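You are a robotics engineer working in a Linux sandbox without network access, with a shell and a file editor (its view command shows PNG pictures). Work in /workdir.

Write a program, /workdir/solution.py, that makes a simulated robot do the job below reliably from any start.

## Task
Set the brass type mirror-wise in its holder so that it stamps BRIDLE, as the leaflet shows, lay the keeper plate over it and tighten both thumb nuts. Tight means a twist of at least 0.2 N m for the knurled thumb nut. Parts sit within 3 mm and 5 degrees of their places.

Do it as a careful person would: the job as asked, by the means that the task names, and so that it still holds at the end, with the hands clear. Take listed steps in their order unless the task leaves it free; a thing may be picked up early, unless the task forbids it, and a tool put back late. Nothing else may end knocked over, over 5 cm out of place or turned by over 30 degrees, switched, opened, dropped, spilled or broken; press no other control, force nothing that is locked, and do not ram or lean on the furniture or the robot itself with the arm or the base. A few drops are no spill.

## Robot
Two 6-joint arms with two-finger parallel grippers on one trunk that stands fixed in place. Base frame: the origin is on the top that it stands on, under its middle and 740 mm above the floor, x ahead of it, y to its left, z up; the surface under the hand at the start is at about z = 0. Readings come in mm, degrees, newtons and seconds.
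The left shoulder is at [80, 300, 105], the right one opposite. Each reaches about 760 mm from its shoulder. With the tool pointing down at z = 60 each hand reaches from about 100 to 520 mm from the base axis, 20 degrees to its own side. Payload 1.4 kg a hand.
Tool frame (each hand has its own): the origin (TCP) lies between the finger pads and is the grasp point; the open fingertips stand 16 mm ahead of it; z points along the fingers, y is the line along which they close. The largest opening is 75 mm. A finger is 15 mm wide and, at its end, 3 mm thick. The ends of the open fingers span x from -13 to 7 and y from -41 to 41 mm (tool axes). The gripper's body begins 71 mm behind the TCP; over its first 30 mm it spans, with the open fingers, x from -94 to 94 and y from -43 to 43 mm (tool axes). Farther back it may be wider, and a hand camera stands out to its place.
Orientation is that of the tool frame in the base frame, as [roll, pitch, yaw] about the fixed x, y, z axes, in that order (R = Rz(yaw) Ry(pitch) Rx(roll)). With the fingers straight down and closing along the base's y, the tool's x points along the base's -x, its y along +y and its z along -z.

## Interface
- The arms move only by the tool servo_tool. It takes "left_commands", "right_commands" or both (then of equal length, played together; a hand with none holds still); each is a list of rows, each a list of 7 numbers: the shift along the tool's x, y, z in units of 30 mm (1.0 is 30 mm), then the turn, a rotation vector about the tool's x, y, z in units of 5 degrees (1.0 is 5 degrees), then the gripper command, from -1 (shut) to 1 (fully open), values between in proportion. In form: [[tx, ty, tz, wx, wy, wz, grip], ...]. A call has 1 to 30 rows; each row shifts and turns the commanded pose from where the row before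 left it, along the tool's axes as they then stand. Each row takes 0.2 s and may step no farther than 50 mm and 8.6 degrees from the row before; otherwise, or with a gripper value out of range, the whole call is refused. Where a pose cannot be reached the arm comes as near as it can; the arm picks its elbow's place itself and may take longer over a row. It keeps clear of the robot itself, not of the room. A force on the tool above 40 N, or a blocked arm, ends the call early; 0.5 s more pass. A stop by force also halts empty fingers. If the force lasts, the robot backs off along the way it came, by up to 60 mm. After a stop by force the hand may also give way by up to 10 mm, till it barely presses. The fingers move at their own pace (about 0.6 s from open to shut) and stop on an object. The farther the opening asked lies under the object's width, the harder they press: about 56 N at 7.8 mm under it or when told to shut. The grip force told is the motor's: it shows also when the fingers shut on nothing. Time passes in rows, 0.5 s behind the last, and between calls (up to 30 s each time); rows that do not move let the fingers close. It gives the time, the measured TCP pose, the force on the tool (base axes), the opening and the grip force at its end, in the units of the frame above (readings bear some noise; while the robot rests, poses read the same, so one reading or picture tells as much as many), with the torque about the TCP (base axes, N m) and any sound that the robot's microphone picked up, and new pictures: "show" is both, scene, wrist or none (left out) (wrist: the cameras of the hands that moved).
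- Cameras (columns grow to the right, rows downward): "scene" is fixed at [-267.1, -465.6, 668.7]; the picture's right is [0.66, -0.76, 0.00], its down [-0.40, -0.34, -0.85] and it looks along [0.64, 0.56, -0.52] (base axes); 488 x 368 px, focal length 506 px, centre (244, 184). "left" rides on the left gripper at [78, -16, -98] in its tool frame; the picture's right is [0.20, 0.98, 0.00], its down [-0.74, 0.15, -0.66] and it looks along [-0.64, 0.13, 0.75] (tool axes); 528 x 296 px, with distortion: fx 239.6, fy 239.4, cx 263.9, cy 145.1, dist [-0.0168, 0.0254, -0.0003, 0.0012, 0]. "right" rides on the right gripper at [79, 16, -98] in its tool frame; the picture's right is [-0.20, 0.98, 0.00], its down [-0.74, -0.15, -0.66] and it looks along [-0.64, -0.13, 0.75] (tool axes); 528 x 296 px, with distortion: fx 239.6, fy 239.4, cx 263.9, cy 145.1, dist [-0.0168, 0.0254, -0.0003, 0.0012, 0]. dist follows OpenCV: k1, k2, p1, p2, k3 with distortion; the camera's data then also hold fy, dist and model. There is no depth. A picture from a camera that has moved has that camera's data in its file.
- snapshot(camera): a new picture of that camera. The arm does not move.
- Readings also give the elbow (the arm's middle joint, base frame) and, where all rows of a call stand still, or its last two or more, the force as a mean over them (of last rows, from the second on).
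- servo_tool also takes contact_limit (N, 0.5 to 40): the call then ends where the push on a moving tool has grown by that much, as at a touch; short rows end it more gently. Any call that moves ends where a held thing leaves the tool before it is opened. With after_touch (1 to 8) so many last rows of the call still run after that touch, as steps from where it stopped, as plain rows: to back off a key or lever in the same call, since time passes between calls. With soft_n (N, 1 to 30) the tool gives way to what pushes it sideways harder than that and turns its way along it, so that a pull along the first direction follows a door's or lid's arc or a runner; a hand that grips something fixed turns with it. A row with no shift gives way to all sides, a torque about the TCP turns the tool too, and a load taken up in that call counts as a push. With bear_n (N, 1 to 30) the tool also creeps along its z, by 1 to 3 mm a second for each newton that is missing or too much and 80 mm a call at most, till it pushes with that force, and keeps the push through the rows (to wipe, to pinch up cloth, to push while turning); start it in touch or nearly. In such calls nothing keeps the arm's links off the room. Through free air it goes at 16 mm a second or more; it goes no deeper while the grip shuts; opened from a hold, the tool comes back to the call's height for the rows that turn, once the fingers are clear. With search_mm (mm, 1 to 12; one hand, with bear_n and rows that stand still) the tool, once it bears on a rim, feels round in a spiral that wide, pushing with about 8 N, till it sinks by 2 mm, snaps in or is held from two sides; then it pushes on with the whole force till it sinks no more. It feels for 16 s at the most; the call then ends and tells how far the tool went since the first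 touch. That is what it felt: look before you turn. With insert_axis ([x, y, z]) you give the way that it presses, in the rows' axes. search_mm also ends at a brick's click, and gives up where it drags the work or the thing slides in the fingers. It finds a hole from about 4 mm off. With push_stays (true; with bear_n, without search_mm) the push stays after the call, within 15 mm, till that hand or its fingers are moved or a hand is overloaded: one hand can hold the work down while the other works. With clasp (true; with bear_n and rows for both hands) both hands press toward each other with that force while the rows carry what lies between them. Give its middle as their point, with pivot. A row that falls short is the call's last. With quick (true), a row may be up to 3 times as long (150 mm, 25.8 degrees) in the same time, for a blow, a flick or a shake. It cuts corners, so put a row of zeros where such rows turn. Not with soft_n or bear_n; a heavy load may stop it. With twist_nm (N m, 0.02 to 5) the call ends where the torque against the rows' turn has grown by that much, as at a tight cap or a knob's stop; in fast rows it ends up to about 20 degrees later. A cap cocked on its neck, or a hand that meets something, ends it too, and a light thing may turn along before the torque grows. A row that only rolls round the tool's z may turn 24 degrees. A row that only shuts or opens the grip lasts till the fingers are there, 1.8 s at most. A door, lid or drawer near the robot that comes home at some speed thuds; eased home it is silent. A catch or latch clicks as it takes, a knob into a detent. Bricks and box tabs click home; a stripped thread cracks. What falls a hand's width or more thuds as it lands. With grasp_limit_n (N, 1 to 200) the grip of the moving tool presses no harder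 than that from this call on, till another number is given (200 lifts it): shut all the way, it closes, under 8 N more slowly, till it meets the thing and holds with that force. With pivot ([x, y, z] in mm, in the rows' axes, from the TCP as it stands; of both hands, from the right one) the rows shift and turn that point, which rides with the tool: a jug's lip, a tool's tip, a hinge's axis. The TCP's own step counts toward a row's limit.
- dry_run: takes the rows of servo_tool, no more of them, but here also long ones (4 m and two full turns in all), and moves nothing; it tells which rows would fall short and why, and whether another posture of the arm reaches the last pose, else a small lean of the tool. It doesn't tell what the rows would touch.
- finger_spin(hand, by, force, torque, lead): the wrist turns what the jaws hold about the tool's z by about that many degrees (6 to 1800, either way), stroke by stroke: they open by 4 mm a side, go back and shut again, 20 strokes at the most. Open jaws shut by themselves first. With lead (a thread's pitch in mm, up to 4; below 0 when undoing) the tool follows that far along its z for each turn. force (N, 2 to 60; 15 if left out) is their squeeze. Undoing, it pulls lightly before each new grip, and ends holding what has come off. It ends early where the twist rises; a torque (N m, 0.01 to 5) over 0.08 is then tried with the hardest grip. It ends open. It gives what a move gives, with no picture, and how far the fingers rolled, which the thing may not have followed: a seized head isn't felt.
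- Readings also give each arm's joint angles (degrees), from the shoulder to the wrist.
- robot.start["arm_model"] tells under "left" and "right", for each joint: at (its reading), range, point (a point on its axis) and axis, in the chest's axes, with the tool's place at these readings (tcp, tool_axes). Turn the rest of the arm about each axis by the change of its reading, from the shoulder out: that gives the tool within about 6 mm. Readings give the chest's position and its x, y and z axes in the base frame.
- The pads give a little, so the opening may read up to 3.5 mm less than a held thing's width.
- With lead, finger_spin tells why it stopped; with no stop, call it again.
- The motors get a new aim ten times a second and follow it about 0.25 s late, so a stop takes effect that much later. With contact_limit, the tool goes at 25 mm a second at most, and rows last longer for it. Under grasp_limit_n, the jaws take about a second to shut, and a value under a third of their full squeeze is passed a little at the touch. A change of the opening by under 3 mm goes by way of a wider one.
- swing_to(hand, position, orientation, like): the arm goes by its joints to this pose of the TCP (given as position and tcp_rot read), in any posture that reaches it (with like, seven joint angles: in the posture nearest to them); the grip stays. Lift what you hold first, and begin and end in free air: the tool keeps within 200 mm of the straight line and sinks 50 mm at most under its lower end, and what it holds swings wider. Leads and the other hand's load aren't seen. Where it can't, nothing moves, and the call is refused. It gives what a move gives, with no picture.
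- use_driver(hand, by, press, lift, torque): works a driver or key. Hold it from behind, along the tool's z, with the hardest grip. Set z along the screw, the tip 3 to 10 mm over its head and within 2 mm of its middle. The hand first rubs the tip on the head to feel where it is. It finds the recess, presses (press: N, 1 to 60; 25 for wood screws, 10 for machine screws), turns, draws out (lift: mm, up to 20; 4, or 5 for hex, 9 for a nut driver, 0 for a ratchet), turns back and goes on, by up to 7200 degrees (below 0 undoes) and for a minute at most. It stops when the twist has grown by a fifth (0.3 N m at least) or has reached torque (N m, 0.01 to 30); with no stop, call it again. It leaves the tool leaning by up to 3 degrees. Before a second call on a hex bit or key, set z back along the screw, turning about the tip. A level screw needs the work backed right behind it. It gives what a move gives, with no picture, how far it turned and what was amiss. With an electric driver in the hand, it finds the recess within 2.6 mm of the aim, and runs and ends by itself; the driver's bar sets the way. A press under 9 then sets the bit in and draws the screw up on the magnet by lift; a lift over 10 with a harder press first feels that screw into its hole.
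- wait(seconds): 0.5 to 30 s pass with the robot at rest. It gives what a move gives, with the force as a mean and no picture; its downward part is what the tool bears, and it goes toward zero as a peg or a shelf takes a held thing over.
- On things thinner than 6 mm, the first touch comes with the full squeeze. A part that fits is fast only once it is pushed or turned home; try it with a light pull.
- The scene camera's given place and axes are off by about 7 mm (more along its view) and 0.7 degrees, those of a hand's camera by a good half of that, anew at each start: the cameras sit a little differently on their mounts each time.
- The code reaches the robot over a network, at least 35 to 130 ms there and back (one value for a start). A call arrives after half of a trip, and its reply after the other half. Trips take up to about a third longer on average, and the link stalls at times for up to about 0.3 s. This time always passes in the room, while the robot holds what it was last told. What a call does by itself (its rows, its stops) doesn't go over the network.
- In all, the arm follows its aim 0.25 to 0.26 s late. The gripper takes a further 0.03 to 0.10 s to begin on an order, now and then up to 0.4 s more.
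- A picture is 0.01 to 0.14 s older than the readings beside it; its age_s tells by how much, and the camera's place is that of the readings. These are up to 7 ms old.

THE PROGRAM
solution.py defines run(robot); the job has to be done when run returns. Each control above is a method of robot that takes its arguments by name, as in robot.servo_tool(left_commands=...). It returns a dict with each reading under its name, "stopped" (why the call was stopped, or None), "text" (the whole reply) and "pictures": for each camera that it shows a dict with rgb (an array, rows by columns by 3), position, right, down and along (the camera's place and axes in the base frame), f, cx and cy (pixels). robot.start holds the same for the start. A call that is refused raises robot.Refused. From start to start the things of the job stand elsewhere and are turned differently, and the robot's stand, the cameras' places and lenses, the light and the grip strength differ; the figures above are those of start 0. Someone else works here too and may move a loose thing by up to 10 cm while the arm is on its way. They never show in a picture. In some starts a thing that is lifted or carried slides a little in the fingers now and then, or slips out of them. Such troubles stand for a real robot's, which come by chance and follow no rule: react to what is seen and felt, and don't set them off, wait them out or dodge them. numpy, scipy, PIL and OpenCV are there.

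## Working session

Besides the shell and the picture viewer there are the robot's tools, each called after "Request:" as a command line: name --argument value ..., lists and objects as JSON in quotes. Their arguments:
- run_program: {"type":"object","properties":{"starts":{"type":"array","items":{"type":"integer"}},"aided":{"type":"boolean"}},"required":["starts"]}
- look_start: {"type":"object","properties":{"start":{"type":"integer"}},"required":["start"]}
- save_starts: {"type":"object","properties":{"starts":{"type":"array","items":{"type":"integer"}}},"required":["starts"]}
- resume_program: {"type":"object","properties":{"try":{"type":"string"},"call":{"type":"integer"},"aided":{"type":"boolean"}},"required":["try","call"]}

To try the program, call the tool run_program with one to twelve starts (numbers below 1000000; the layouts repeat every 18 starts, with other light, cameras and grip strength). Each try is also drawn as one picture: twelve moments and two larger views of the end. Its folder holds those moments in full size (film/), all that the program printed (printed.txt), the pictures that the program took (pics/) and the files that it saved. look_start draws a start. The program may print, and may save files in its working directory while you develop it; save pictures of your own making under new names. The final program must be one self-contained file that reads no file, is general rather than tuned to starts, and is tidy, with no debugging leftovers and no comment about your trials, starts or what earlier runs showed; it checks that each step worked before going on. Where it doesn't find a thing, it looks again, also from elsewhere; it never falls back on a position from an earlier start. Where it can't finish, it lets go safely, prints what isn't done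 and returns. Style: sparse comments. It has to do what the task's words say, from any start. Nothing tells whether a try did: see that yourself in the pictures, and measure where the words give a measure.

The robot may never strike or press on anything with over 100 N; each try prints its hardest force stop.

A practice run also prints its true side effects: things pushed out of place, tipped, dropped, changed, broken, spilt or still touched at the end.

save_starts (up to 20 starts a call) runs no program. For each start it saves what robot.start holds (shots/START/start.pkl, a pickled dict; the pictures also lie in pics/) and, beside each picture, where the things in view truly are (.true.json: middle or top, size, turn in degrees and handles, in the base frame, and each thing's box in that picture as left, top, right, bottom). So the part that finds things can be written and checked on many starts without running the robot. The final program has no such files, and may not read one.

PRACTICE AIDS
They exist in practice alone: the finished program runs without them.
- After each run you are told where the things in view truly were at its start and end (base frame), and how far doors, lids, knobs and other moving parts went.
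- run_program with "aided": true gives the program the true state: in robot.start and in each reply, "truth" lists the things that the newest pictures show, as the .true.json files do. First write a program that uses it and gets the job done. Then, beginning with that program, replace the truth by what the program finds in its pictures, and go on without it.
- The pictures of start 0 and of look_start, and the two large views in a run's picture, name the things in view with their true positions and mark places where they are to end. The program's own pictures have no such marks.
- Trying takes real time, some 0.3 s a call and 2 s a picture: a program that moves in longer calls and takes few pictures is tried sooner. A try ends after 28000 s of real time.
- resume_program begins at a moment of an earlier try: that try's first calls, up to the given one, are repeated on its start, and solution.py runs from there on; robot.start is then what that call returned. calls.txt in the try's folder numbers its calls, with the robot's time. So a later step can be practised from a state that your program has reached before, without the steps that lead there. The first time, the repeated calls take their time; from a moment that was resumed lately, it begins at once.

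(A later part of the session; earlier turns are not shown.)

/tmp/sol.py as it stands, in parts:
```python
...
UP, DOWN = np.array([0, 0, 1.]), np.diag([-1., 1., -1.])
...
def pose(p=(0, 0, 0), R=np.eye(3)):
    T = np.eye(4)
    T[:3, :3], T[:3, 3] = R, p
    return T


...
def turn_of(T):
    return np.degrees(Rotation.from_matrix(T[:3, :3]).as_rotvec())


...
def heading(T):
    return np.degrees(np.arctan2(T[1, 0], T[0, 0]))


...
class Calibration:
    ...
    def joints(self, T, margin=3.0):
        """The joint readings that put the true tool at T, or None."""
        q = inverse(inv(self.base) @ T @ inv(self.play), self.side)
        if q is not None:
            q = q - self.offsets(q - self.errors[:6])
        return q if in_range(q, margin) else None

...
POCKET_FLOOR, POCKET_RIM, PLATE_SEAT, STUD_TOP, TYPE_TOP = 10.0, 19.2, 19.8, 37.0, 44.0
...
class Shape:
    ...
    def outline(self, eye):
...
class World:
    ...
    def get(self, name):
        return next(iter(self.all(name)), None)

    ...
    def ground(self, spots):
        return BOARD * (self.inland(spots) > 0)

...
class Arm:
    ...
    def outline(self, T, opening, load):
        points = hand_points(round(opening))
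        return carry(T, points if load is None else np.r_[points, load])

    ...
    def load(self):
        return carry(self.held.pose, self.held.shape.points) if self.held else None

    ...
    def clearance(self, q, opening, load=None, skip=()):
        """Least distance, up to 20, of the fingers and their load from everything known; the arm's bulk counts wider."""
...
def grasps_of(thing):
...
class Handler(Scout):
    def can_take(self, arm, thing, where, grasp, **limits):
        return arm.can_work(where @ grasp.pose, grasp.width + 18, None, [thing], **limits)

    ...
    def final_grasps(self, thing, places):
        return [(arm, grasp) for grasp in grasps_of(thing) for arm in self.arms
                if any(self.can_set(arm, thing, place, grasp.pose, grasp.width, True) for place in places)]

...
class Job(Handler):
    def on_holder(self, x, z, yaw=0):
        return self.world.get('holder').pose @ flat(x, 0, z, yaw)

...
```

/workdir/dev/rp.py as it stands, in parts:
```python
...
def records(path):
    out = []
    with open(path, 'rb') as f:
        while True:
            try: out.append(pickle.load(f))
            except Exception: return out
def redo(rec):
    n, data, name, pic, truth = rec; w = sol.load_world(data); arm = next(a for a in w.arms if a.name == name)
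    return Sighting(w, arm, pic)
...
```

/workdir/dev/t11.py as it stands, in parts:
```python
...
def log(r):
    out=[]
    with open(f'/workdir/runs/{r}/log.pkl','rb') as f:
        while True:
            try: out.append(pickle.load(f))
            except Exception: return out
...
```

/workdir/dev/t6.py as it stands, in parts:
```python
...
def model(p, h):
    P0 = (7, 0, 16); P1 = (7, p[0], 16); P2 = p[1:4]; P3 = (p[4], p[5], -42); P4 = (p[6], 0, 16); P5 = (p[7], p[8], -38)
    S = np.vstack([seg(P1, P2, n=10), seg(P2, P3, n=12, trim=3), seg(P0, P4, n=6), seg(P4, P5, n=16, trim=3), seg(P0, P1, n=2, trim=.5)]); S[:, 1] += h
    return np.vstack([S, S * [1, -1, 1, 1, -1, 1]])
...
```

```bash
cd /workdir; cat src/g_steps.py; cat dev/wrap.py dev/x4.py dev/x5.py dev/build.py
```

```text
# ---------------------------------------------------------------- the job

class Job(Handler):
    def on_holder(self, x, z, yaw=0):
        return self.world.get('holder').pose @ flat(x, 0, z, yaw)

    def block(self, letter):
        self.search(f'the {letter} block', lambda: self.world.sure(letter), self.stand_up)
        return self.world.get(letter)

    def block_places(self, letter):
        return [self.on_holder(SLOTS[letter], POCKET_FLOOR, yaw) for yaw in ((0, 180) if letter == 'I' else (0,))]

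    def offset(self, thing, x, z):
        """Where a thing is against a place on the holder: shifts along, across and up, and its tilt."""
        T = inv(self.on_holder(x, z)) @ thing.where()
        return np.r_[T[:3, 3], np.degrees(np.arccos(min(1, abs(T[2, 2]))))]

    def seat_block(self, letter):
        """The foot enters the pocket tilted, slides to the near wall and so drops in; then it closes up the row."""
        arm, place = self.fetch(lambda: self.block(letter), lambda: self.block_places(letter))
        block, slot, last = arm.held, SLOTS[letter], letter == WORD[-1]
        yaw = wrap(heading(place) - heading(self.on_holder(0, 0)))

        def aim(along, across, z, tilt):
            return self.on_holder(slot, 0) @ pose((along, across, z), rot('x', tilt) @ rot('z', yaw)) @ inv(block.pose)

        self.hover(arm, aim(-7, 3, POCKET_FLOOR, 8))
        for _ in range(3):
            arm.settle(aim(-7, 3, TYPE_TOP + 9, 8), 2.5, 2)
            arm.lower(aim(-7, 3, POCKET_RIM + 9, 8))
            self.look(arm)
            arm.settle(aim(-7, 3, POCKET_RIM + 6, 8), 2, 1.5, 4)
            along = 10 if last else -6
            arm.aim = arm.reading
            arm.press([aim(along, 3, POCKET_RIM + 4, 8), aim(along, 2, POCKET_RIM - 6, 8), aim(along, -15, POCKET_RIM - 6, 7),
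                       aim(along / 2, -10, POCKET_FLOOR - 4, 3), aim(0, 0, POCKET_FLOOR - 6, 0)], 4)
            if self.offset(block, slot, POCKET_FLOOR)[2] < 3:
                break
            arm.ease(1)
        else:
            raise Setback(f'{block.title} did not go into the pocket')
        arm.press([aim(-4 if last else 16, 0, POCKET_FLOOR - 3, 0)], 4)
        arm.ease()
        along = min(self.offset(block, slot, POCKET_FLOOR)[0], 1)
        self.release(arm, self.on_holder(slot + along, POCKET_FLOOR, yaw), resting(1, 1), 8)
        self.look(arm)

    def insist(self, step, *arguments):
        for tries_left in range(7, -1, -1):
            try:
                return step(*arguments)
            except Setback as setback:
                if not tries_left:
                    raise
                print(f'Trying again: {setback}.')


def run(robot):
    Job(robot).survey()
# ---- development wrapper
import pickle, time, sys, os, traceback
np.set_printoptions(precision=2, suppress=True, linewidth=200)
def tname(t):
    n = t['name']
    return n.split()[2].upper() if 'letter' in n else 'nut' if 'nut' in n else 'plate' if 'plate' in n else 'holder' if 'holder' in n else 'leaflet' if 'leaflet' in n else None
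class Recorder:
    def __init__(s, robot):
        s.robot, s.start, s.Refused, s.n, s.truth = robot, robot.start, robot.Refused, 0, {}
        s.f = open('log.pkl', 'wb'); s.keep('start', {}, robot.start); s.t0 = time.time(); s.inside = 0
    def keep(s, name, kw, r):
        pickle.dump((name, kw, dict(r, real=time.time())), s.f); s.f.flush()
        if r.get('pictures'): s.fresh = r.get('truth') or []
    def __getattr__(s, name):
        def call(**kw):
            t = time.time(); r = getattr(s.robot, name)(**kw); s.inside += time.time() - t; s.n += 1; s.keep(name, kw, r)
            if r.get('stopped'): print(f'   [{s.n}] stopped:', r['stopped'])
            return r
        return call
def truth_errors(world, truth, arm):
    out = []
    for th in world.things:
        if th.misses: out.append(th.name + '!' * th.misses)
        if th.seen != world.pictures: continue
        c = [t for t in truth if tname(t) == th.name or th.name == 'block' and 'letter' in t['name']]; W = th.where()
        if th.name == 'leaflet' or not c: out.append(f'{th.name}@{W[0,3]:.0f},{W[1,3]:.0f},{heading(W):.0f}'); continue
        P = carry(W, th.shape.centre)
        t = min(c, key=lambda t: norm(np.array(t['centre'][:2]) - P[:2])); d = P - t['centre']
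        a = 0 if th.name == 'nut' else wrap(heading(W) - t['yaw'])
        if th.name in 'IH' or not th.small: a = wrap(2 * a) / 2
        out.append(f"{th.name}{'*' if th.hand else ''} {d[0]:.1f},{d[1]:.1f},{d[2]:.1f},{a:.0f}")
    return ' | '.join(out) + (f' hints {[(k, s[:2].round().tolist()) for k, s in world.hints]}' if world.hints else '')
REC = None
_init = Sighting.__init__
def _logged(self, world, arm, picture):
    pickle.dump((REC.n, dump_world(world), arm.name, picture, REC.fresh), REC.g); REC.g.flush()
    t = time.time(); _init(self, world, arm, picture)
    print(f'  [{REC.n}] pic {world.pictures} {arm.name[0]} {time.time() - t:.1f}s', truth_errors(world, REC.fresh, arm))
Sighting.__init__ = _logged
SHAPES = dict(BLOCKS, holder=HOLDER, plate=PLATE, nut=NUT, leaflet=LEAFLET, block=PLAIN_BLOCK)
def dump_world(w):
    plain = lambda o, drop: {k: v for k, v in vars(o).items() if k not in drop}
    return pickle.dumps(dict(world=plain(w, ('arms', 'things')),
        arms=[dict(plain(a, ('robot', 'world', 'lens', 'model', 'held', 'reply')), lens=vars(a.lens), model=(a.side, a.model.drawn_mount, a.model.errors)) for a in w.arms],
        things=[dict(plain(t, ('shape', 'hand')), hand=t.hand and w.arms.index(t.hand)) for t in w.things]))
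def load_world(data, robot=None):
    d = pickle.loads(data); w = World(); vars(w).update(d['world'])
    for a in d['arms']:
        arm = Arm.__new__(Arm); vars(arm).update(a, robot=robot, world=w, held=None); arm.lens = Lens.__new__(Lens); vars(arm.lens).update(a['lens']); arm.model = Calibration(*a['model']); w.arms.append(arm)
    for t in d['things']:
        th = Thing(t['name'], SHAPES[t['name']], t['pose'], t['slot']); vars(th).update(t); th.hand = None if t['hand'] is None else w.arms[t['hand']]
        if th.hand: th.hand.held = th
        w.things.append(th)
    return w
def checkpoint(job, label=''):
    state = {k: v for k, v in vars(job).items() if k not in ('world', 'arms', 'left', 'right')}
    pickle.dump((dump_world(job.world), state), open(f'cp{REC.n}.pkl', 'wb')); print(f'== checkpoint {REC.n} {label}')
def restore(path, robot):
    data, state = pickle.load(open(path, 'rb')); job = Job.__new__(Job); vars(job).update(state)
    job.world = load_world(data, robot); job.arms = job.world.arms
    for a in job.arms:
        a.read(robot.start)
        if not hasattr(a, 'aim'): a.aim = a.reading
    return job
def begin(robot):
    global REC
    REC = Recorder(robot); REC.g = open('sight.pkl', 'wb'); REC.fresh = robot.start.get('truth') or []
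    return REC
def finish():
    print(f'calls {REC.n} real {time.time() - REC.t0:.0f}s of which robot {REC.inside:.0f}s')

VERBOSE = True
_move = Arm.move
def _lmove(self, T, stride=20.0, **o):
    e0 = self.error(T); r = _move(self, T, stride, **o)
    if VERBOSE: print(f'    [{REC.n}] move', e0, '->', self.error(T), 'F', self.force, o or '')
    return r
Arm.move = _lmove
def traced(cls, name, show=lambda *a, **k: ''):
    f = getattr(cls, name)
    def g(self, *a, **k):
        print(f'[{REC.n}] {name}', show(*a, **k)); t = time.time() - REC.inside; r = f(self, *a, **k); t = time.time() - REC.inside - t
        if t > 3: print(f'   ({name} computed {t:.0f}s)')
        return r
    setattr(cls, name, g)
traced(Handler, 'pick', lambda t, a, g: f'{t.name} {a.name} at {t.pose[:2,3]} grasp {turn_of(g.pose @ pose(R=DOWN)).round()} cost {g.cost}')
traced(Handler, 'set_aside', lambda a, w: f'{w[:2,3]} {heading(w):.0f}')
traced(Handler, 'choose_grasp')
def held_state(arm):
    th, h = arm.held, arm.world.get('holder')
    if not th: return ''
    T = inv(h.pose) @ th.where()
    return f'{th.name} {T[:3, 3]} rot {np.r_[turn_of(T @ flat(0, 0, 0, -heading(T)))[:2], heading(T)]}'
_press = Arm.press
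def _lpress(self, targets, *a, **o):
    r = _press(self, targets, *a, **o)
    if VERBOSE: print(f'    [{REC.n}] press ->', held_state(self), 'F', self.force, 'M', self.moment, o or '')
    return r
Arm.press = _lpress
traced(Handler, 'stand_up')
def run(robot):
    robot = begin(robot)
    try:
        job = Job(robot); job.survey(); checkpoint(job)
        for letter in WORD:
            job.insist(job.seat_block, letter); checkpoint(job, letter)
            print({l: job.offset(job.world.get(l), SLOTS[l], POCKET_FLOOR) for l in WORD[:WORD.index(letter) + 1] if job.world.get(l)})
    except Exception: traceback.print_exc(file=sys.stdout)
    finish()
def run(robot):
    robot = begin(robot)
    try:
        job = Job(robot)
        for arm in job.arms: arm.set_opening(0)
        job.find_slab('holder', flat(420, 110, BOARD, -90)); job.find_leaflet()
        if job.world.sure('nut') and abs(job.world.get('nut').pose[1, 3] - 207) < 20: nut_test(job)
        else: plate_test(job)
    except Exception: traceback.print_exc(file=sys.stdout)
    finish()

def nut_test(job):
    arm = job.arms[0]; nut = job.world.get('nut')
    grasp = next(g for g in grasps_of(nut) if job.can_take(arm, nut, nut.pose, g))
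    job.pick(nut, arm, grasp)
    h = job.world.get('holder')
    def aim(z, yaw, dx=0, dy=0): return job.on_holder(-100, z) @ flat(dx, dy, 0, yaw) @ inv(nut.pose)
    yaws = [y for y in range(0, 360, 10) if arm.model.joints(aim(37, y), 8) is not None]
    print(yaws); y0 = max(yaws, key=lambda y: arm.model.joints(aim(37, y), 8)[5]); print(y0, arm.model.joints(aim(37, y0)))
    job.hover(arm, aim(37, y0)); arm.lower(aim(STUD_TOP + 8, y0)); job.look(arm); print(held_state(arm), arm.opening); checkpoint(job, 'over stud')
    arm.settle(aim(STUD_TOP + 3, y0), .6, 1, 6); job.look(arm); print(held_state(arm))
    arm.aim = arm.reading
    arm.press([aim(STUD_TOP - 4, y0)]); arm.press([aim(STUD_TOP - 10, y0)]); job.look(arm); print(held_state(arm)); checkpoint(job, 'on stud')
    for k in range(1, 5):
        arm.press([aim(STUD_TOP - 10, y0 - 45 * k + d) for d in (30, 15, 0)], 8); print(arm.reply['text'].split('\n')[-1][:200])
    job.look(arm); print(held_state(arm)); checkpoint(job, 'turned')

def plate_test(job):
    plate = job.find_plate()
    arm, place = job.fetch(job.find_plate, lambda: [job.on_holder(0, PLATE_SEAT, yaw) for yaw in (0, 180)])
    job.hover(arm, place @ inv(plate.pose)); print(held_state(arm), arm.opening); checkpoint(job, 'hover')
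    yaw = wrap(heading(place) - heading(job.on_holder(0, 0)))
    def aim(z, dx=0, dy=0): return job.on_holder(0, z) @ flat(dx, dy, 0, yaw) @ inv(plate.pose)
    arm.settle(aim(TYPE_TOP + 4), 1, .5); job.look(arm); print(held_state(arm))
    arm.settle(aim(STUD_TOP + 3), .6, .3); job.look(arm); print(held_state(arm))
    arm.aim = arm.reading
    arm.press([aim(STUD_TOP - 6)]); arm.press([aim(PLATE_SEAT - 5)]); job.look(arm); print(held_state(arm))
    if job.offset(plate, 0, PLATE_SEAT)[2] < 4:
        arm.ease(); job.release(arm, place, resting(1, .5)); job.look(arm)
import sys, glob
def text(extra=()):
    parts = [open(f).read().rstrip('\n') for f in sorted(glob.glob('/workdir/src/[a-z]_*.py'))] + [open(f).read() for f in extra]
    return '\n\n\n'.join(parts).rstrip('\n') + '\n'
if __name__ == '__main__':
    open('/workdir/solution.py', 'w').write(text(sys.argv[1:]))
```

```bash
cd /workdir; cat dev/lib.py dev/rp.py dev/t11.py; cat runs/013_start0/printed.txt | tail -40; cat runs/013_start0/calls.txt | tail -20
```

```text
import os; os.environ['OMP_NUM_THREADS'] = os.environ['OPENBLAS_NUM_THREADS'] = '1'
import sys, pickle, json, time, types; sys.path.insert(0, '/workdir/dev')
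import build
from mont import montage
open('/tmp/sol.py', 'w').write(build.text()); sys.path.insert(0, '/tmp')
import sol
from sol import *
np.set_printoptions(precision=2, suppress=True, linewidth=200)
def tname(t):
    n = t['name']
    return n.split()[2].upper() if 'letter' in n else 'nut' if 'nut' in n else 'plate' if 'plate' in n else 'holder' if 'holder' in n else 'leaflet' if 'leaflet' in n else None
def truth_of(s):
    th = {}
    for c in ('scene', 'left', 'right'):
        for t in json.load(open(f'/workdir/shots/{s % 18}/pics/000_{c}.true.json'))['things']: th[(t['name'], tuple(t['centre']))] = t
    return list(th.values())
def errors(world, truth):
    out = []
    for th in world.things:
        c = [t for t in truth if tname(t) == th.name]; W = th.where()
        if th.name == 'leaflet': out.append(f'leaf {W[0,3]:.0f},{W[1,3]:.0f},{heading(W):.0f}'); continue
        if not c: out.append(f'{th.name}? {W[:3,3].round(0)}'); continue
        t = min(c, key=lambda t: norm(np.array(t['centre'][:2]) - W[:2, 3])); d = W[:2, 3] - t['centre'][:2]
        a = 0 if th.name == 'nut' else wrap(heading(W) - t['yaw'])
        if th.name in 'IH' or not th.small: a = wrap(2 * a) / 2
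        out.append(f"{th.name}{'!' * th.misses} {d[0]:.1f},{d[1]:.1f},{a:.0f}")
    return ' | '.join(out)
def overlay(S, rgb, k=2):
    im = cv2.resize(rgb[..., ::-1], None, fx=k, fy=k, interpolation=cv2.INTER_CUBIC)
    cs = cv2.findContours(cv2.resize(S.view.mask, None, fx=k, fy=k), cv2.RETR_LIST, cv2.CHAIN_APPROX_NONE)[0]; cv2.drawContours(im, cs, -1, (255, 0, 255), 1)
    labels = []
    for th in S.world.things:
        if th.hand not in (None, S.arm): continue
        M = S.relative(th); uv, n, _ = Fit(S.view, th.shape, M, np.eye(6), S.blockers(th)).edges(M)
        c = (0, 255, 0) if th.seen == S.world.pictures else (0, 0, 255)
        for p in (uv + .5) * k - .5: cv2.circle(im, tuple(np.round(p * 16).astype(int)), 8, c, -1, cv2.LINE_AA, 4)
        if len(uv): labels.append((th.name, uv.mean(0) * k, c))
    for kind, spot in S.world.hints:
        p = carry(inv(S.arm.camera), spot)
        if p[2] > 30: cv2.circle(im, tuple((S.view.project(p) * k).astype(int)), 14, (255, 255, 0), 1)
    im = np.ascontiguousarray(im[::-1, ::-1])
    for n, p, c in labels: cv2.putText(im, n, (int(im.shape[1] - p[0] + 15), int(im.shape[0] - p[1] - 15)), 0, .5, c, 1)
    return im
"""rp.py run cols scale pics... : re-runs the sightings from their saved states and draws them"""
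from lib import *
exec(open('/workdir/dev/wrap.py').read().replace('Sighting.__init__ = _logged', ''), vars(sol))
def records(path):
    out = []
    with open(path, 'rb') as f:
        while True:
            try: out.append(pickle.load(f))
            except Exception: return out
def redo(rec):
    n, data, name, pic, truth = rec; w = sol.load_world(data); arm = next(a for a in w.arms if a.name == name)
    return Sighting(w, arm, pic)
def rundir(r):
    import glob; return glob.glob(f'/workdir/runs/*{r}')[-1] if not os.path.isdir(r) else r
if __name__ == '__main__':
    R = records(rundir(sys.argv[1]) + '/sight.pkl'); ims = []; k = float(sys.argv[3])
    first = pickle.loads(R[0][1])['world']['pictures']
    ids = [i for a in sys.argv[4:] for i in (range(int(a.split('-')[0]), int(a.split('-')[-1]) + 1))] or range(first + 1, first + len(R) + 1)
    for i in ids:
        rec = R[i - 1 - first]; S = redo(rec); im = overlay(S, rec[3]['rgb'], k) if k > 0 else np.ascontiguousarray(cv2.resize(rec[3]['rgb'], None, fx=-k, fy=-k, interpolation=cv2.INTER_CUBIC)[::-1, ::-1, ::-1])
        cv2.putText(im, f'{i} [{rec[0]}]', (4, 14), 0, .5, (0, 255, 255), 1); ims.append(im)
        print(i, sol.truth_errors(S.world, rec[4], S.arm)[:230])
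    montage(ims, '/tmp/m.png', int(sys.argv[2]))
from lib import *
def log(r):
    out=[]
    with open(f'/workdir/runs/{r}/log.pkl','rb') as f:
        while True:
            try: out.append(pickle.load(f))
            except Exception: return out
def rd(r,n):
    a,b,c=r[n+'_tcp_rot']; return pose(r[n+'_position'], rot('z',c)@rot('y',b)@rot('x',a))
def jac(q,side):
    T=forward(q,side); J=np.zeros((6,6))
    for j in range(6):
        U=forward(q+1e-3*np.eye(6)[j],side); J[:3,j]=(U[:3,3]-T[:3,3])/np.radians(1e-3)/1000; J[3:,j]=turn_of(U@inv(T))/1e-3
    return J
if __name__=='__main__':
  for run in sys.argv[1:]:
    L=log(run); n='left'; aim=rd(L[0][2],n); X=[];Y=[];Q=[]
    for name,kw,r in L[1:]:
        rows=kw.get(n+'_commands')
        if not rows: continue
        for row in rows: aim=aim@twist(np.array(row[:6])*(30,30,30,5,5,5))
        T=rd(r,n); q=inverse(T,1); qc=inverse(aim,1)
        if qc is None: continue
        tau=jac(q,1).T@np.r_[r[n+'_contact_force'],r[n+'_moment']]
        X.append(np.radians(qc-q));Y.append(tau);Q.append(q)
        if len(X)%6==0: print(len(X), 'aim-read', aim[:3,3]-T[:3,3], turn_of(aim@inv(T)), 'dq', qc-q, 'tau', tau)
    X,Y,Q=map(np.array,(X,Y,Q))
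    near=np.abs(np.diff(Q,axis=0)).max(1)<8
    dX,dY=np.diff(X,axis=0)[near],np.diff(Y,axis=0)[near]
    print(run,'K',[(round(float(-(dX[:,j]@dY[:,j])/(dX[:,j]@dX[:,j])),1), round(float(np.corrcoef(dX[:,j],dY[:,j])[0,1]),2)) for j in range(6)], 'std dq', np.degrees(dX.std(0)))
  [0] pic 1 l 1.0s 
  [0] pic 2 r 0.5s 
  [5] pic 3 r 1.3s holder 0.9,-2.2,-0.5,1 | leaflet@534,135,-90 | E 0.0,-2.7,-0.1,1 | L 1.5,-2.8,-0.1,0 | nut -0.2,-1.7,-0.2,0 hints [('block', [493.0, 310.0])]
[5] pick nut left at [477.8  205.35] grasp [ 0.  0. 90.] cost 0
  [8] pic 4 l 0.6s holder 0.7,-2.0,-0.5,1 | E -0.1,-2.9,-0.1,1 | nut 0.2,-1.3,-0.3,0 hints [('block', [490.0, 310.0]), ('block', [439.0, 435.0])]
    [9] move [-0.37 -1.18 -1.11 -0.56 -2.06  0.9 ] -> [ 1.6  -0.88  5.56 -0.31 -0.95 -0.21] F [1.2 0.2 0.7] 
    [10] move [ 1.6  -0.88  5.56 -0.31 -0.95 -0.21] -> [-0.55 -0.48  0.05 -0.21  0.05  0.18] F [ 1.3  0.  -0.1] 
    [11] move [ -0.55  -0.48 -47.5   -0.21   0.05   0.18] -> [-3.03 -0.   -7.63 -0.03  0.86 -0.03] F [-1.   0.4  0. ] {'contact_limit': 22}
    [12] move [ -3.03  -0.   -12.63  -0.03   0.86  -0.03] -> [ 0.89  0.66  1.07  0.09 -0.04  0.07] F [-0.3  0.4 -0.3] 
    [14] move [ 0.    0.   55.18  0.    0.    0.  ] -> [ 0.81  0.42  7.77 -0.09 -0.7   0.11] F [-1.3  0.2 -0.8] 
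    [15] move [0.   0.   7.91 0.   0.   0.  ] -> [-1.28 -0.37 -0.94  0.1   0.2  -0.11] F [-0.2 -0.2 -0.5] 
[0, 10, 20, 30, 40, 50, 60, 70, 80, 90, 100, 240, 250, 260, 270, 280, 290, 300, 310, 320, 330, 340, 350]
100 [  3.98  15.35 101.2   60.57  89.77 105.73]
Traceback (most recent call last):
  File "solution.py", line 1716, in run
    if job.world.sure('nut') and abs(job.world.get('nut').pose[1, 3] - 207) < 20: nut_test(job)
                                                                                  ~~~~~~~~^^^^^
  File "solution.py", line 1729, in nut_test
    job.hover(arm, aim(37, y0)); arm.lower(aim(STUD_TOP + 8, y0)); job.look(arm); print(held_state(arm), arm.opening); checkpoint(job, 'over stud')
    ~~~~~~~~~^^^^^^^^^^^^^^^^^^
  File "solution.py", line 1458, in hover
    self.use(arm).travel(q)
    ~~~~~~~~~~~~~~~~~~~~^^^
  File "solution.py", line 1147, in travel
    if self.play(self.poses_along(path), 1):
       ~~~~~~~~~^^^^^^^^^^^^^^^^^^^^^^^^^^^
  File "solution.py", line 1117, in play
    if self.call('servo_tool', **{self.name + '_commands': rows[first:first + 30]}, **wanted):
       ~~~~~~~~~^^^^^^^^^^^^^^^^^^^^^^^^^^^^^^^^^^^^^^^^^^^^^^^^^^^^^^^^^^^^^^^^^^^^^^^^^^^^^
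  File "solution.py", line 1129, in call
    raise Setback(f'{thing.title} slipped out of the hand')
<run_path>.Setback: the nut slipped out of the hand
calls 17 real 58s of which robot 55s
1 2.7 s servo_tool
2 4.4 s servo_tool
3 6.5 s servo_tool
4 10.0 s servo_tool
5 10.8 s servo_tool
6 16.2 s servo_tool
7 19.1 s servo_tool
8 19.9 s servo_tool
9 21.2 s servo_tool
10 22.0 s servo_tool
11 24.7 s servo_tool
12 25.5 s servo_tool
13 27.1 s servo_tool
14 28.3 s servo_tool
15 29.1 s servo_tool
16 30.4 s servo_tool
17 31.8 s servo_tool
```

```bash
cd /workdir; cat runs/013_start5/printed.txt | tail -30; cat runs/013_start11/printed.txt | tail -30; nproc; free -g
```

```text
  [0] pic 1 l 0.5s 
  [0] pic 2 r 0.5s 
  [5] pic 3 r 1.5s holder -13.9,5.2,-0.5,-1 | leaflet@566,96,-94 | nut -14.6,5.6,-0.2,0 | nut -11.4,7.2,-0.2,0 hints [('block', [445.0, 325.0]), ('block', [529.0, 260.0])]
  [7] pic 4 r 0.7s holder -12.1,5.7,-0.6,0 | nut -12.4,5.1,-0.2,0 | plate -12.3,4.7,-0.5,0 | E -12.1,4.1,-0.1,0 hints [('block', [445.0, 325.0]), ('block', [529.0, 260.0])]
[7] choose_grasp 
Traceback (most recent call last):
  File "solution.py", line 1717, in run
    else: plate_test(job)
          ~~~~~~~~~~^^^^^
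  File "solution.py", line 1739, in plate_test
    arm, place = job.fetch(job.find_plate, lambda: [job.on_holder(0, PLATE_SEAT, yaw) for yaw in (0, 180)])
                 ~~~~~~~~~^^^^^^^^^^^^^^^^^^^^^^^^^^^^^^^^^^^^^^^^^^^^^^^^^^^^^^^^^^^^^^^^^^^^^^^^^^^^^^^^^
  File "solution.py", line 1532, in fetch
    if not thing.hand and not self.pick(thing, *self.choose_grasp(thing, places())):
                                                ~~~~~~~~~~~~~~~~~^^^^^^^^^^^^^^^^^
  File "solution.py", line 1688, in g
    print(f'[{REC.n}] {name}', show(*a, **k)); t = time.time() - REC.inside; r = f(self, *a, **k); t = time.time() - REC.inside - t
                                                                                 ~^^^^^^^^^^^^^^^
  File "solution.py", line 1452, in choose_grasp
    raise Setback(f'no hand can take {thing.title}')
<run_path>.Setback: no hand can take the plate
calls 7 real 21s of which robot 18s
  [0] pic 1 l 0.9s 
  [0] pic 2 r 0.5s 
  [5] pic 3 r 1.0s holder 7.8,-5.8,-0.5,-4 | leaflet@511,428,-95
  [7] pic 4 r 0.7s holder 14.8,-6.1,-0.5,-2 | plate 16.2,-0.8,-0.5,-2 | nut 16.8,1.9,-0.2,0 hints [('block', [448.0, -174.0]), ('block', [243.0, 344.0])]
[7] choose_grasp 
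Traceback (most recent call last):
  File "solution.py", line 1717, in run
    else: plate_test(job)
          ~~~~~~~~~~^^^^^
  File "solution.py", line 1739, in plate_test
    arm, place = job.fetch(job.find_plate, lambda: [job.on_holder(0, PLATE_SEAT, yaw) for yaw in (0, 180)])
                 ~~~~~~~~~^^^^^^^^^^^^^^^^^^^^^^^^^^^^^^^^^^^^^^^^^^^^^^^^^^^^^^^^^^^^^^^^^^^^^^^^^^^^^^^^^
  File "solution.py", line 1532, in fetch
    if not thing.hand and not self.pick(thing, *self.choose_grasp(thing, places())):
                                                ~~~~~~~~~~~~~~~~~^^^^^^^^^^^^^^^^^
  File "solution.py", line 1688, in g
    print(f'[{REC.n}] {name}', show(*a, **k)); t = time.time() - REC.inside; r = f(self, *a, **k); t = time.time() - REC.inside - t
                                                                                 ~^^^^^^^^^^^^^^^
  File "solution.py", line 1442, in choose_grasp
    raise Setback(f'no hand can reach the place of {thing.title}')
<run_path>.Setback: no hand can reach the place of the plate
calls 7 real 21s of which robot 18s
2
               total        used        free      shared  buff/cache   available
Mem:               3           0           3           0           0           3
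Swap:              0           0           0
```

```bash
cd /workdir/dev; python3 - <<'E'
from t11 import *
L=log('013_start0')
for i in range(12,18):
    n,kw,r=L[i]
    print(i,n,{k:(np.array(v).round(2).tolist() if 'commands' in k else v) for k,v in kw.items()})
    print(r['text'])
    print()
E
ls /workdir/runs/013_start0 /workdir/runs/013_start0/film
```

```text
12 servo_tool {'left_commands': [[-0.0, 0.12, 0.42, -0.17, 0.0, 0.01, 0.17]]}
time_s: 25.5
left_position: [478.9, 204.2, 27.4]
left_tcp_rot: [-177.3, -0.6, -89.1]
left_contact_force: [-0.3, 0.4, -0.3]
left_moment: [0.01, 0.0, -0.02]
left_gripper_width: 43.4
left_finger_force: 0.1
left_joint angles: [7.0, 33.2, 0.0, 84.0, 60.0, 89.8, 98.0]
left_elbow: [224.5, 280.7, 326.5]
right_position: [262.5, -390.9, 164.9]
right_tcp_rot: [180.0, 7.7, 154.9]
right_contact_force: [0.5, 0.0, 0.2]
right_moment: [-0.01, -0.02, 0.02]
right_gripper_width: 0.0
right_finger_force: 39.6
right_joint angles: [-24.2, -7.7, 0.0, 101.8, 78.2, 90.1, 0.9]
right_elbow: [45.0, -294.6, 366.5]
left joints allow a turn about the tool's z of: [220.0, -10.0]
chest position: [0.1, 0.1, 104.9]
chest axes: [[1.0, 0.0, 0.0], [0.0, 1.0, 0.0], [0.0, 0.0, 1.0]]

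13 servo_tool {'left_commands': [[0.0, 0.0, 0.0, 0.0, 0.0, 0.0, -1.0], [0.0, 0.0, 0.0, 0.0, 0.0, 0.0, -1.0], [0.0, 0.0, 0.0, 0.0, 0.0, 0.0, -1.0], [0.0, 0.0, 0.0, 0.0, 0.0, 0.0, -1.0]]}
time_s: 27.1
left_position: [478.8, 203.9, 27.3]
left_tcp_rot: [-177.4, -0.7, -89.0]
left_contact_force: [-0.2, 1.2, 1.1]
left_mean force: [-0.11, 0.08, 0.25]
left_moment: [0.04, 0.02, -0.01]
left_gripper_width: 26.3
left_finger_force: 55.8
left_joint angles: [7.0, 33.3, 0.0, 84.0, 60.1, 89.6, 98.0]
left_elbow: [223.1, 280.4, 326.5]
right_position: [262.5, -390.9, 164.9]
right_tcp_rot: [180.0, 7.7, 154.9]
right_contact_force: [0.8, 0.3, -0.5]
right_mean force: [0.34, 0.06, 0.12]
right_moment: [-0.02, -0.03, -0.02]
right_gripper_width: 0.0
right_finger_force: 39.2
right_joint angles: [-24.2, -7.7, 0.0, 101.8, 78.2, 90.1, 0.9]
right_elbow: [45.0, -294.6, 366.5]
left joints allow a turn about the tool's z of: [220.0, -10.0]
chest position: [0.1, 0.1, 104.9]
chest axes: [[1.0, 0.0, 0.0], [0.0, 1.0, 0.0], [0.0, 0.0, 1.0]]

14 servo_tool {'left_commands': [[0.01, -0.02, -0.61, 0.0, 0.0, 0.0, -1.0], [0.01, -0.02, -0.61, 0.0, 0.0, 0.0, -1.0], [0.01, -0.02, -0.61, 0.0, 0.0, 0.0, -1.0]]}
time_s: 28.3
left_position: [477.6, 203.5, 74.6]
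left_tcp_rot: [-178.1, -0.6, -89.1]
left_contact_force: [-1.3, 0.2, -0.8]
left_moment: [-0.01, -0.02, -0.01]
left_gripper_width: 26.3
left_finger_force: 56.1
left_joint angles: [7.1, 32.0, 0.0, 75.0, 71.0, 89.6, 98.0]
left_elbow: [221.0, 280.6, 329.0]
right_position: [262.5, -390.9, 164.9]
right_tcp_rot: [180.0, 7.7, 154.9]
right_contact_force: [1.2, -0.3, 1.0]
right_moment: [0.01, -0.02, 0.0]
right_gripper_width: 0.0
right_finger_force: 39.8
right_joint angles: [-24.2, -7.7, 0.0, 101.8, 78.2, 90.1, 0.9]
right_elbow: [45.0, -294.6, 366.5]
left joints allow a turn about the tool's z of: [220.0, -10.0]
chest position: [0.1, 0.1, 104.9]
chest axes: [[1.0, 0.0, 0.0], [0.0, 1.0, 0.0], [0.0, 0.0, 1.0]]

15 servo_tool {'left_commands': [[0.0, -0.01, -0.26, 0.0, 0.0, 0.0, -1.0]]}
time_s: 29.1
left_position: [478.8, 203.9, 83.5]
left_tcp_rot: [-177.9, -0.7, -89.0]
left_contact_force: [-0.2, -0.2, -0.5]
left_moment: [-0.04, -0.06, 0.01]
left_gripper_width: 26.3
left_finger_force: 55.9
left_joint angles: [7.0, 32.0, 0.0, 73.0, 72.8, 89.6, 98.0]
left_elbow: [219.9, 282.7, 330.1]
right_position: [262.5, -390.9, 164.9]
right_tcp_rot: [180.0, 7.7, 154.9]
right_contact_force: [0.4, -0.4, 0.2]
right_moment: [-0.02, -0.02, 0.0]
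right_gripper_width: 0.0
right_finger_force: 39.0
right_joint angles: [-24.2, -7.7, 0.0, 101.8, 78.2, 90.1, 0.9]
right_elbow: [45.0, -294.6, 366.5]
left joints allow a turn about the tool's z of: [220.0, -10.0]
chest position: [0.1, 0.1, 104.9]
chest axes: [[1.0, 0.0, 0.0], [0.0, 1.0, 0.0], [0.0, 0.0, 1.0]]

16 servo_tool {'left_commands': [[-0.53, 1.02, -0.12, 0.08, -0.02, -1.12, -1.0], [-0.55, 1.01, 0.05, 0.07, -0.01, -1.02, -1.0], [0.0, 0.0, 0.0, 0.0, 0.0, 0.0, -1.0]]}
time_s: 30.4
left_position: [416.1, 233.3, 87.3]
left_tcp_rot: [-177.3, -1.0, -78.5]
left_contact_force: [1.4, -0.3, -0.5]
left_moment: [0.01, 0.0, -0.04]
left_gripper_width: 0.0
left_finger_force: 41.5
left_joint angles: [3.8, 14.5, 0.0, 97.0, 65.7, 89.8, 105.3]
left_elbow: [147.1, 296.9, 360.5]
right_position: [262.4, -390.8, 164.9]
right_tcp_rot: [180.0, 7.7, 154.9]
right_contact_force: [-0.2, 0.6, 0.7]
right_moment: [-0.02, -0.01, -0.02]
right_gripper_width: 0.0
right_finger_force: 39.2
right_joint angles: [-24.2, -7.7, 0.0, 101.8, 78.2, 90.1, 0.9]
right_elbow: [45.0, -294.6, 366.5]
left joints allow a turn about the tool's z of: [230.0, -10.0]
chest position: [0.1, 0.1, 104.9]
chest axes: [[1.0, 0.0, 0.0], [0.0, 1.0, 0.0], [0.0, 0.0, 1.0]]

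17 servo_tool {'left_commands': [[0.0, 0.0, 0.0, 0.0, 0.0, 0.0, -0.09], [0.0, 0.0, 0.0, 0.0, 0.0, 0.0, -0.09], [0.0, 0.0, 0.0, 0.0, 0.0, 0.0, -0.09]]}
time_s: 31.8
left_position: [415.1, 233.1, 87.0]
left_tcp_rot: [-177.3, -1.2, -78.3]
left_contact_force: [0.8, 0.0, -0.2]
left_mean force: [1.17, -0.07, 0.28]
left_moment: [0.0, 0.0, -0.02]
left_gripper_width: 34.0
left_finger_force: 0.1
left_joint angles: [3.7, 14.2, 0.0, 97.5, 65.4, 89.6, 105.4]
left_elbow: [146.0, 293.7, 362.0]
right_position: [262.4, -390.9, 164.9]
right_tcp_rot: [180.0, 7.7, 154.9]
right_contact_force: [0.5, 0.3, 0.1]
right_mean force: [0.56, 0.15, -0.01]
right_moment: [-0.04, -0.01, -0.02]
right_gripper_width: 0.0
right_finger_force: 39.4
right_joint angles: [-24.2, -7.7, 0.0, 101.8, 78.2, 90.1, 0.9]
right_elbow: [45.0, -294.6, 366.5]
left joints allow a turn about the tool's z of: [230.0, -10.0]
chest position: [0.1, 0.1, 104.9]
chest axes: [[1.0, 0.0, 0.0], [0.0, 1.0, 0.0], [0.0, 0.0, 1.0]]

/workdir/runs/013_start0:
calls.txt
film
film.png
log.pkl
pics
printed.txt
sight.pkl
solution.py

/workdir/runs/013_start0/film:
00_0s.png
01_0s.png
02_7s.png
03_7s.png
04_16s.png
05_16s.png
06_22s.png
07_22s.png
08_27s.png
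09_27s.png
10_32s.png
11_32s.png
```

```bash
cd /workdir/dev; cat > t12.py <<'E'
from rp import *
R=records('/workdir/runs/013_start5/sight.pkl'); S=redo(R[-1]); w=S.world
job=sol.Job.__new__(sol.Job); job.world=w; job.arms=w.arms
plate=w.get('plate'); print([(t.name,t.pose[:3,3].round(0),round(heading(t.pose))) for t in w.things], w.hints)
for g in grasps_of(plate):
    for arm in w.arms:
        T=plate.pose@g.pose; q=arm.model.joints(T,0)
        hand=arm.outline(T,64,None)
        print(arm.name,turn_of(g.pose@pose(R=DOWN)).round(), None if q is None else q.round(), None if q is None else round(arm.clearance(q,64,None,[plate]),1), (hand[:,2]-w.ground(hand)).min().round(1), job.can_take(arm,plate,plate.pose,g))
print(job.final_grasps(plate,[job.on_holder(0, PLATE_SEAT, yaw) for yaw in (0, 180)]))
for a in w.arms: print(a.name,a.q)
E
python3 t12.py
```

```text
[('holder', array([453.,  91.,   9.]), -90), ('leaflet', array([568.,  99.,  10.]), -93), ('nut', array([386.,  66.,   9.]), 0), ('nut', array([425., 259.,   9.]), 0), ('plate', array([323., 140.,  19.]), -90), ('E', array([259.,  92.,   9.]), 141)] [('block', array([444.98, 324.66,  24.  ])), ('block', array([529.36, 260.07,  24.  ]))]
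left [0. 0. 0.] [ 38.  16. 107.  57.  90. -52.] -86.7 9.5 False
right [0. 0. 0.] None None 9.5 False
left [  0.   0. 180.] [ 24.   7. 118.  55.  90. 114.] -48.4 9.5 False
right [  0.   0. 180.] None None 9.5 False
left [ 0. 10.  0.] [ 42.  23. 100.  64.  97. -48.] -86.5 9.5 False
right [ 0. 10.  0.] None None 9.5 False
left [  0. -10.   0.] [ 33.  11. 112.  51.  82. -56.] -71.0 9.5 False
right [  0. -10.   0.] None None 9.5 False
left [-16.   0. 179.] [ 18.   5. 123.  49.  81. 109.] -38.0 9.5 False
right [-16.   0. 179.] None None 9.5 False
left [ 16.  -0. 179.] None None 9.5 False
right [ 16.  -0. 179.] None None 9.5 False
left [ 0. 20.  0.] [ 45.  30.  93.  71. 104. -43.] -93.8 9.5 False
right [ 0. 20.  0.] None None 9.5 False
left [  0. -20.   0.] [ 28.   6. 118.  46.  73. -60.] -64.6 9.5 False
right [  0. -20.   0.] None None 9.5 False
left [-31.   0. 177.] [ 13.   4. 127.  44.  71. 104.] -31.0 9.5 False
right [-31.   0. 177.] None None 9.5 False
left [ 31.  -0. 177.] None None 9.5 False
right [ 31.  -0. 177.] [ 55.  55.  43.  69.  79. -32.] 20 9.5 False
[(<sol.Arm object at 0x7fc8ac6f42f0>, <sol.Grasp object at 0x7fc8b1bc04b0>), (<sol.Arm object at 0x7fc8ac6f42f0>, <sol.Grasp object at 0x7fc8ac3901b0>)]
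left [-24.84  -8.54 102.65  78.09  89.91   0.06]
right [60.38 28.57 61.81 70.45 95.25 69.86]
```

```bash
cd /workdir; python3 - <<'E'
import json
for s in range(18):
    th={}
    for c in ('scene','left','right'):
        for t in json.load(open(f'shots/{s}/pics/000_{c}.true.json'))['things']: th[(t['name'],tuple(t['centre']))]=t
    out=[]
    for t in th.values():
        n=t['name']
        k=n.split()[2].upper() if 'letter' in n else 'nut' if 'nut' in n else 'plate' if 'plate' in n else 'holder' if 'holder' in n else None
        if k: out.append(f"{k}({t['centre'][0]:.0f},{t['centre'][1]:.0f}"+(f",{t['yaw']:.0f}" if k!='nut' else '')+")")
    print(s,' '.join(sorted(out,key=lambda x:(x[0].isupper(),x))))
E
```

```text
0 holder(415,135,-90) nut(438,-254) nut(478,207) plate(285,185,-90) B(238,26,53) D(439,458,-64) E(355,187,27) H(270,-170,-84) I(412,-124,80) L(352,51,85) P(270,440,-95) R(501,318,-38) T(410,370,-97)
1 holder(415,135,-90) nut(310,26) nut(481,148) plate(285,185,-90) B(438,-191,-152) D(208,394,-121) E(494,256,88) I(469,-106,14) L(342,-144,-163) P(270,440,-95) T(410,370,-97)
2 holder(465,85,-90) nut(483,-306) nut(547,305) plate(335,135,-90) B(428,-115,82) D(504,454,-58) E(544,30,-6) H(320,-220,-84) I(445,-179,-45) L(277,49,-31) P(320,390,-95) R(316,341,145) T(460,320,-97)
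3 holder(415,135,-90) nut(193,44) nut(362,497) plate(285,185,-90) B(352,105,-80) D(194,343,-13) E(504,161,-173) I(287,-223,-108) L(244,17,-85) P(270,440,-95) R(492,451,-101) T(410,370,-97)
4 holder(415,135,-90) nut(451,517) nut(470,-89) plate(285,185,-90) B(432,-147,103) D(369,444,14) E(211,416,5) H(270,-170,-84) I(174,18,-149) L(197,118,-139) P(270,440,-95) R(483,177,128) T(410,370,-97)
5 holder(465,85,-90) nut(398,61) nut(438,252) plate(335,135,-90) D(550,258,58) E(271,88,141) I(543,-122,-143) L(464,-310,50) P(320,390,-95) R(236,286,111) T(460,320,-97)
6 holder(465,85,-90) nut(403,-295) nut(510,447) plate(335,135,-90) B(257,-148,147) D(512,385,29) E(521,139,177) H(320,-220,-84) I(257,45,45) L(439,-107,-24) P(320,390,-95) R(459,387,-178) T(460,320,-97)
7 holder(465,85,-90) nut(390,222) nut(478,-112) plate(335,135,-90) B(402,176,-101) D(400,93,118) E(461,252,-115) H(320,-220,-84) I(532,-10,-70) L(422,-153,176) P(320,390,-95) T(460,320,-97)
8 holder(465,85,-90) nut(518,-120) nut(539,286) plate(335,135,-90) B(543,66,129) D(230,98,98) E(498,471,155) H(320,-220,-84) I(459,-196,163) L(366,-161,-27) P(320,390,-95) R(403,87,82) T(460,320,-97)
9 holder(415,135,-90) nut(301,488) nut(440,-56) plate(285,185,-90) B(356,-178,-23) D(218,344,113) E(355,562,170) H(270,-170,-84) I(232,44,168) L(416,-246,-136) P(270,440,-95) R(334,399,-169) T(410,370,-97)
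10 holder(415,135,-90) nut(296,17) nut(410,294) plate(285,185,-90) B(472,118,1) D(361,494,-151) E(469,451,-172) L(199,149,-128) P(270,440,-95) R(407,501,158) T(410,370,-97)
11 holder(365,135,-90) nut(132,-70) nut(182,210) plate(235,185,-90) B(444,-163,152) D(277,501,106) E(223,345,-171) I(151,36,22) L(274,-249,-147) P(220,440,-95) R(344,444,-129) T(360,370,-97)
12 holder(365,135,-90) nut(147,-25) nut(300,357) plate(235,185,-90) B(318,-234,134) D(154,306,64) E(299,76,1) H(220,-170,-84) I(156,-111,-107) L(435,-172,-26) R(351,424,-66) T(360,370,-97)
13 holder(465,85,-90) nut(276,309) nut(284,25) plate(335,135,-90) B(254,-139,109) D(499,468,22) E(518,258,-82) H(320,-220,-84) I(522,-170,-124) L(510,-230,86) P(320,390,-95) R(359,461,-55) T(460,320,-97)
14 holder(465,85,-90) nut(539,214) nut(545,-250) plate(335,135,-90) B(532,-35,-82) D(392,153,-143) E(529,393,-171) H(320,-220,-84) I(502,-290,16) L(407,-172,21) P(320,390,-95) R(379,442,-150) T(460,320,-97)
15 holder(465,85,-90) nut(320,-168) nut(424,428) plate(335,135,-90) B(455,-140,31) D(417,336,-4) E(521,358,-166) H(320,-220,-84) I(452,-296,-57) L(379,-286,37) P(320,390,-95) R(268,391,173) T(460,320,-97)
16 holder(465,135,-90) nut(369,-234) nut(511,293) plate(335,185,-90) B(375,-146,-2) D(390,297,-103) E(443,492,-112) H(320,-170,-84) I(540,-49,-47) L(260,80,-53) P(320,440,-95) R(266,293,138) T(460,370,-97)
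17 holder(365,135,-90) nut(335,328) nut(337,-251) plate(235,185,-90) B(292,95,23) D(439,441,129) E(152,175,39) H(220,-170,-84) I(305,35,-47) L(447,-108,-65) R(424,234,-74) T(360,370,-97)
```

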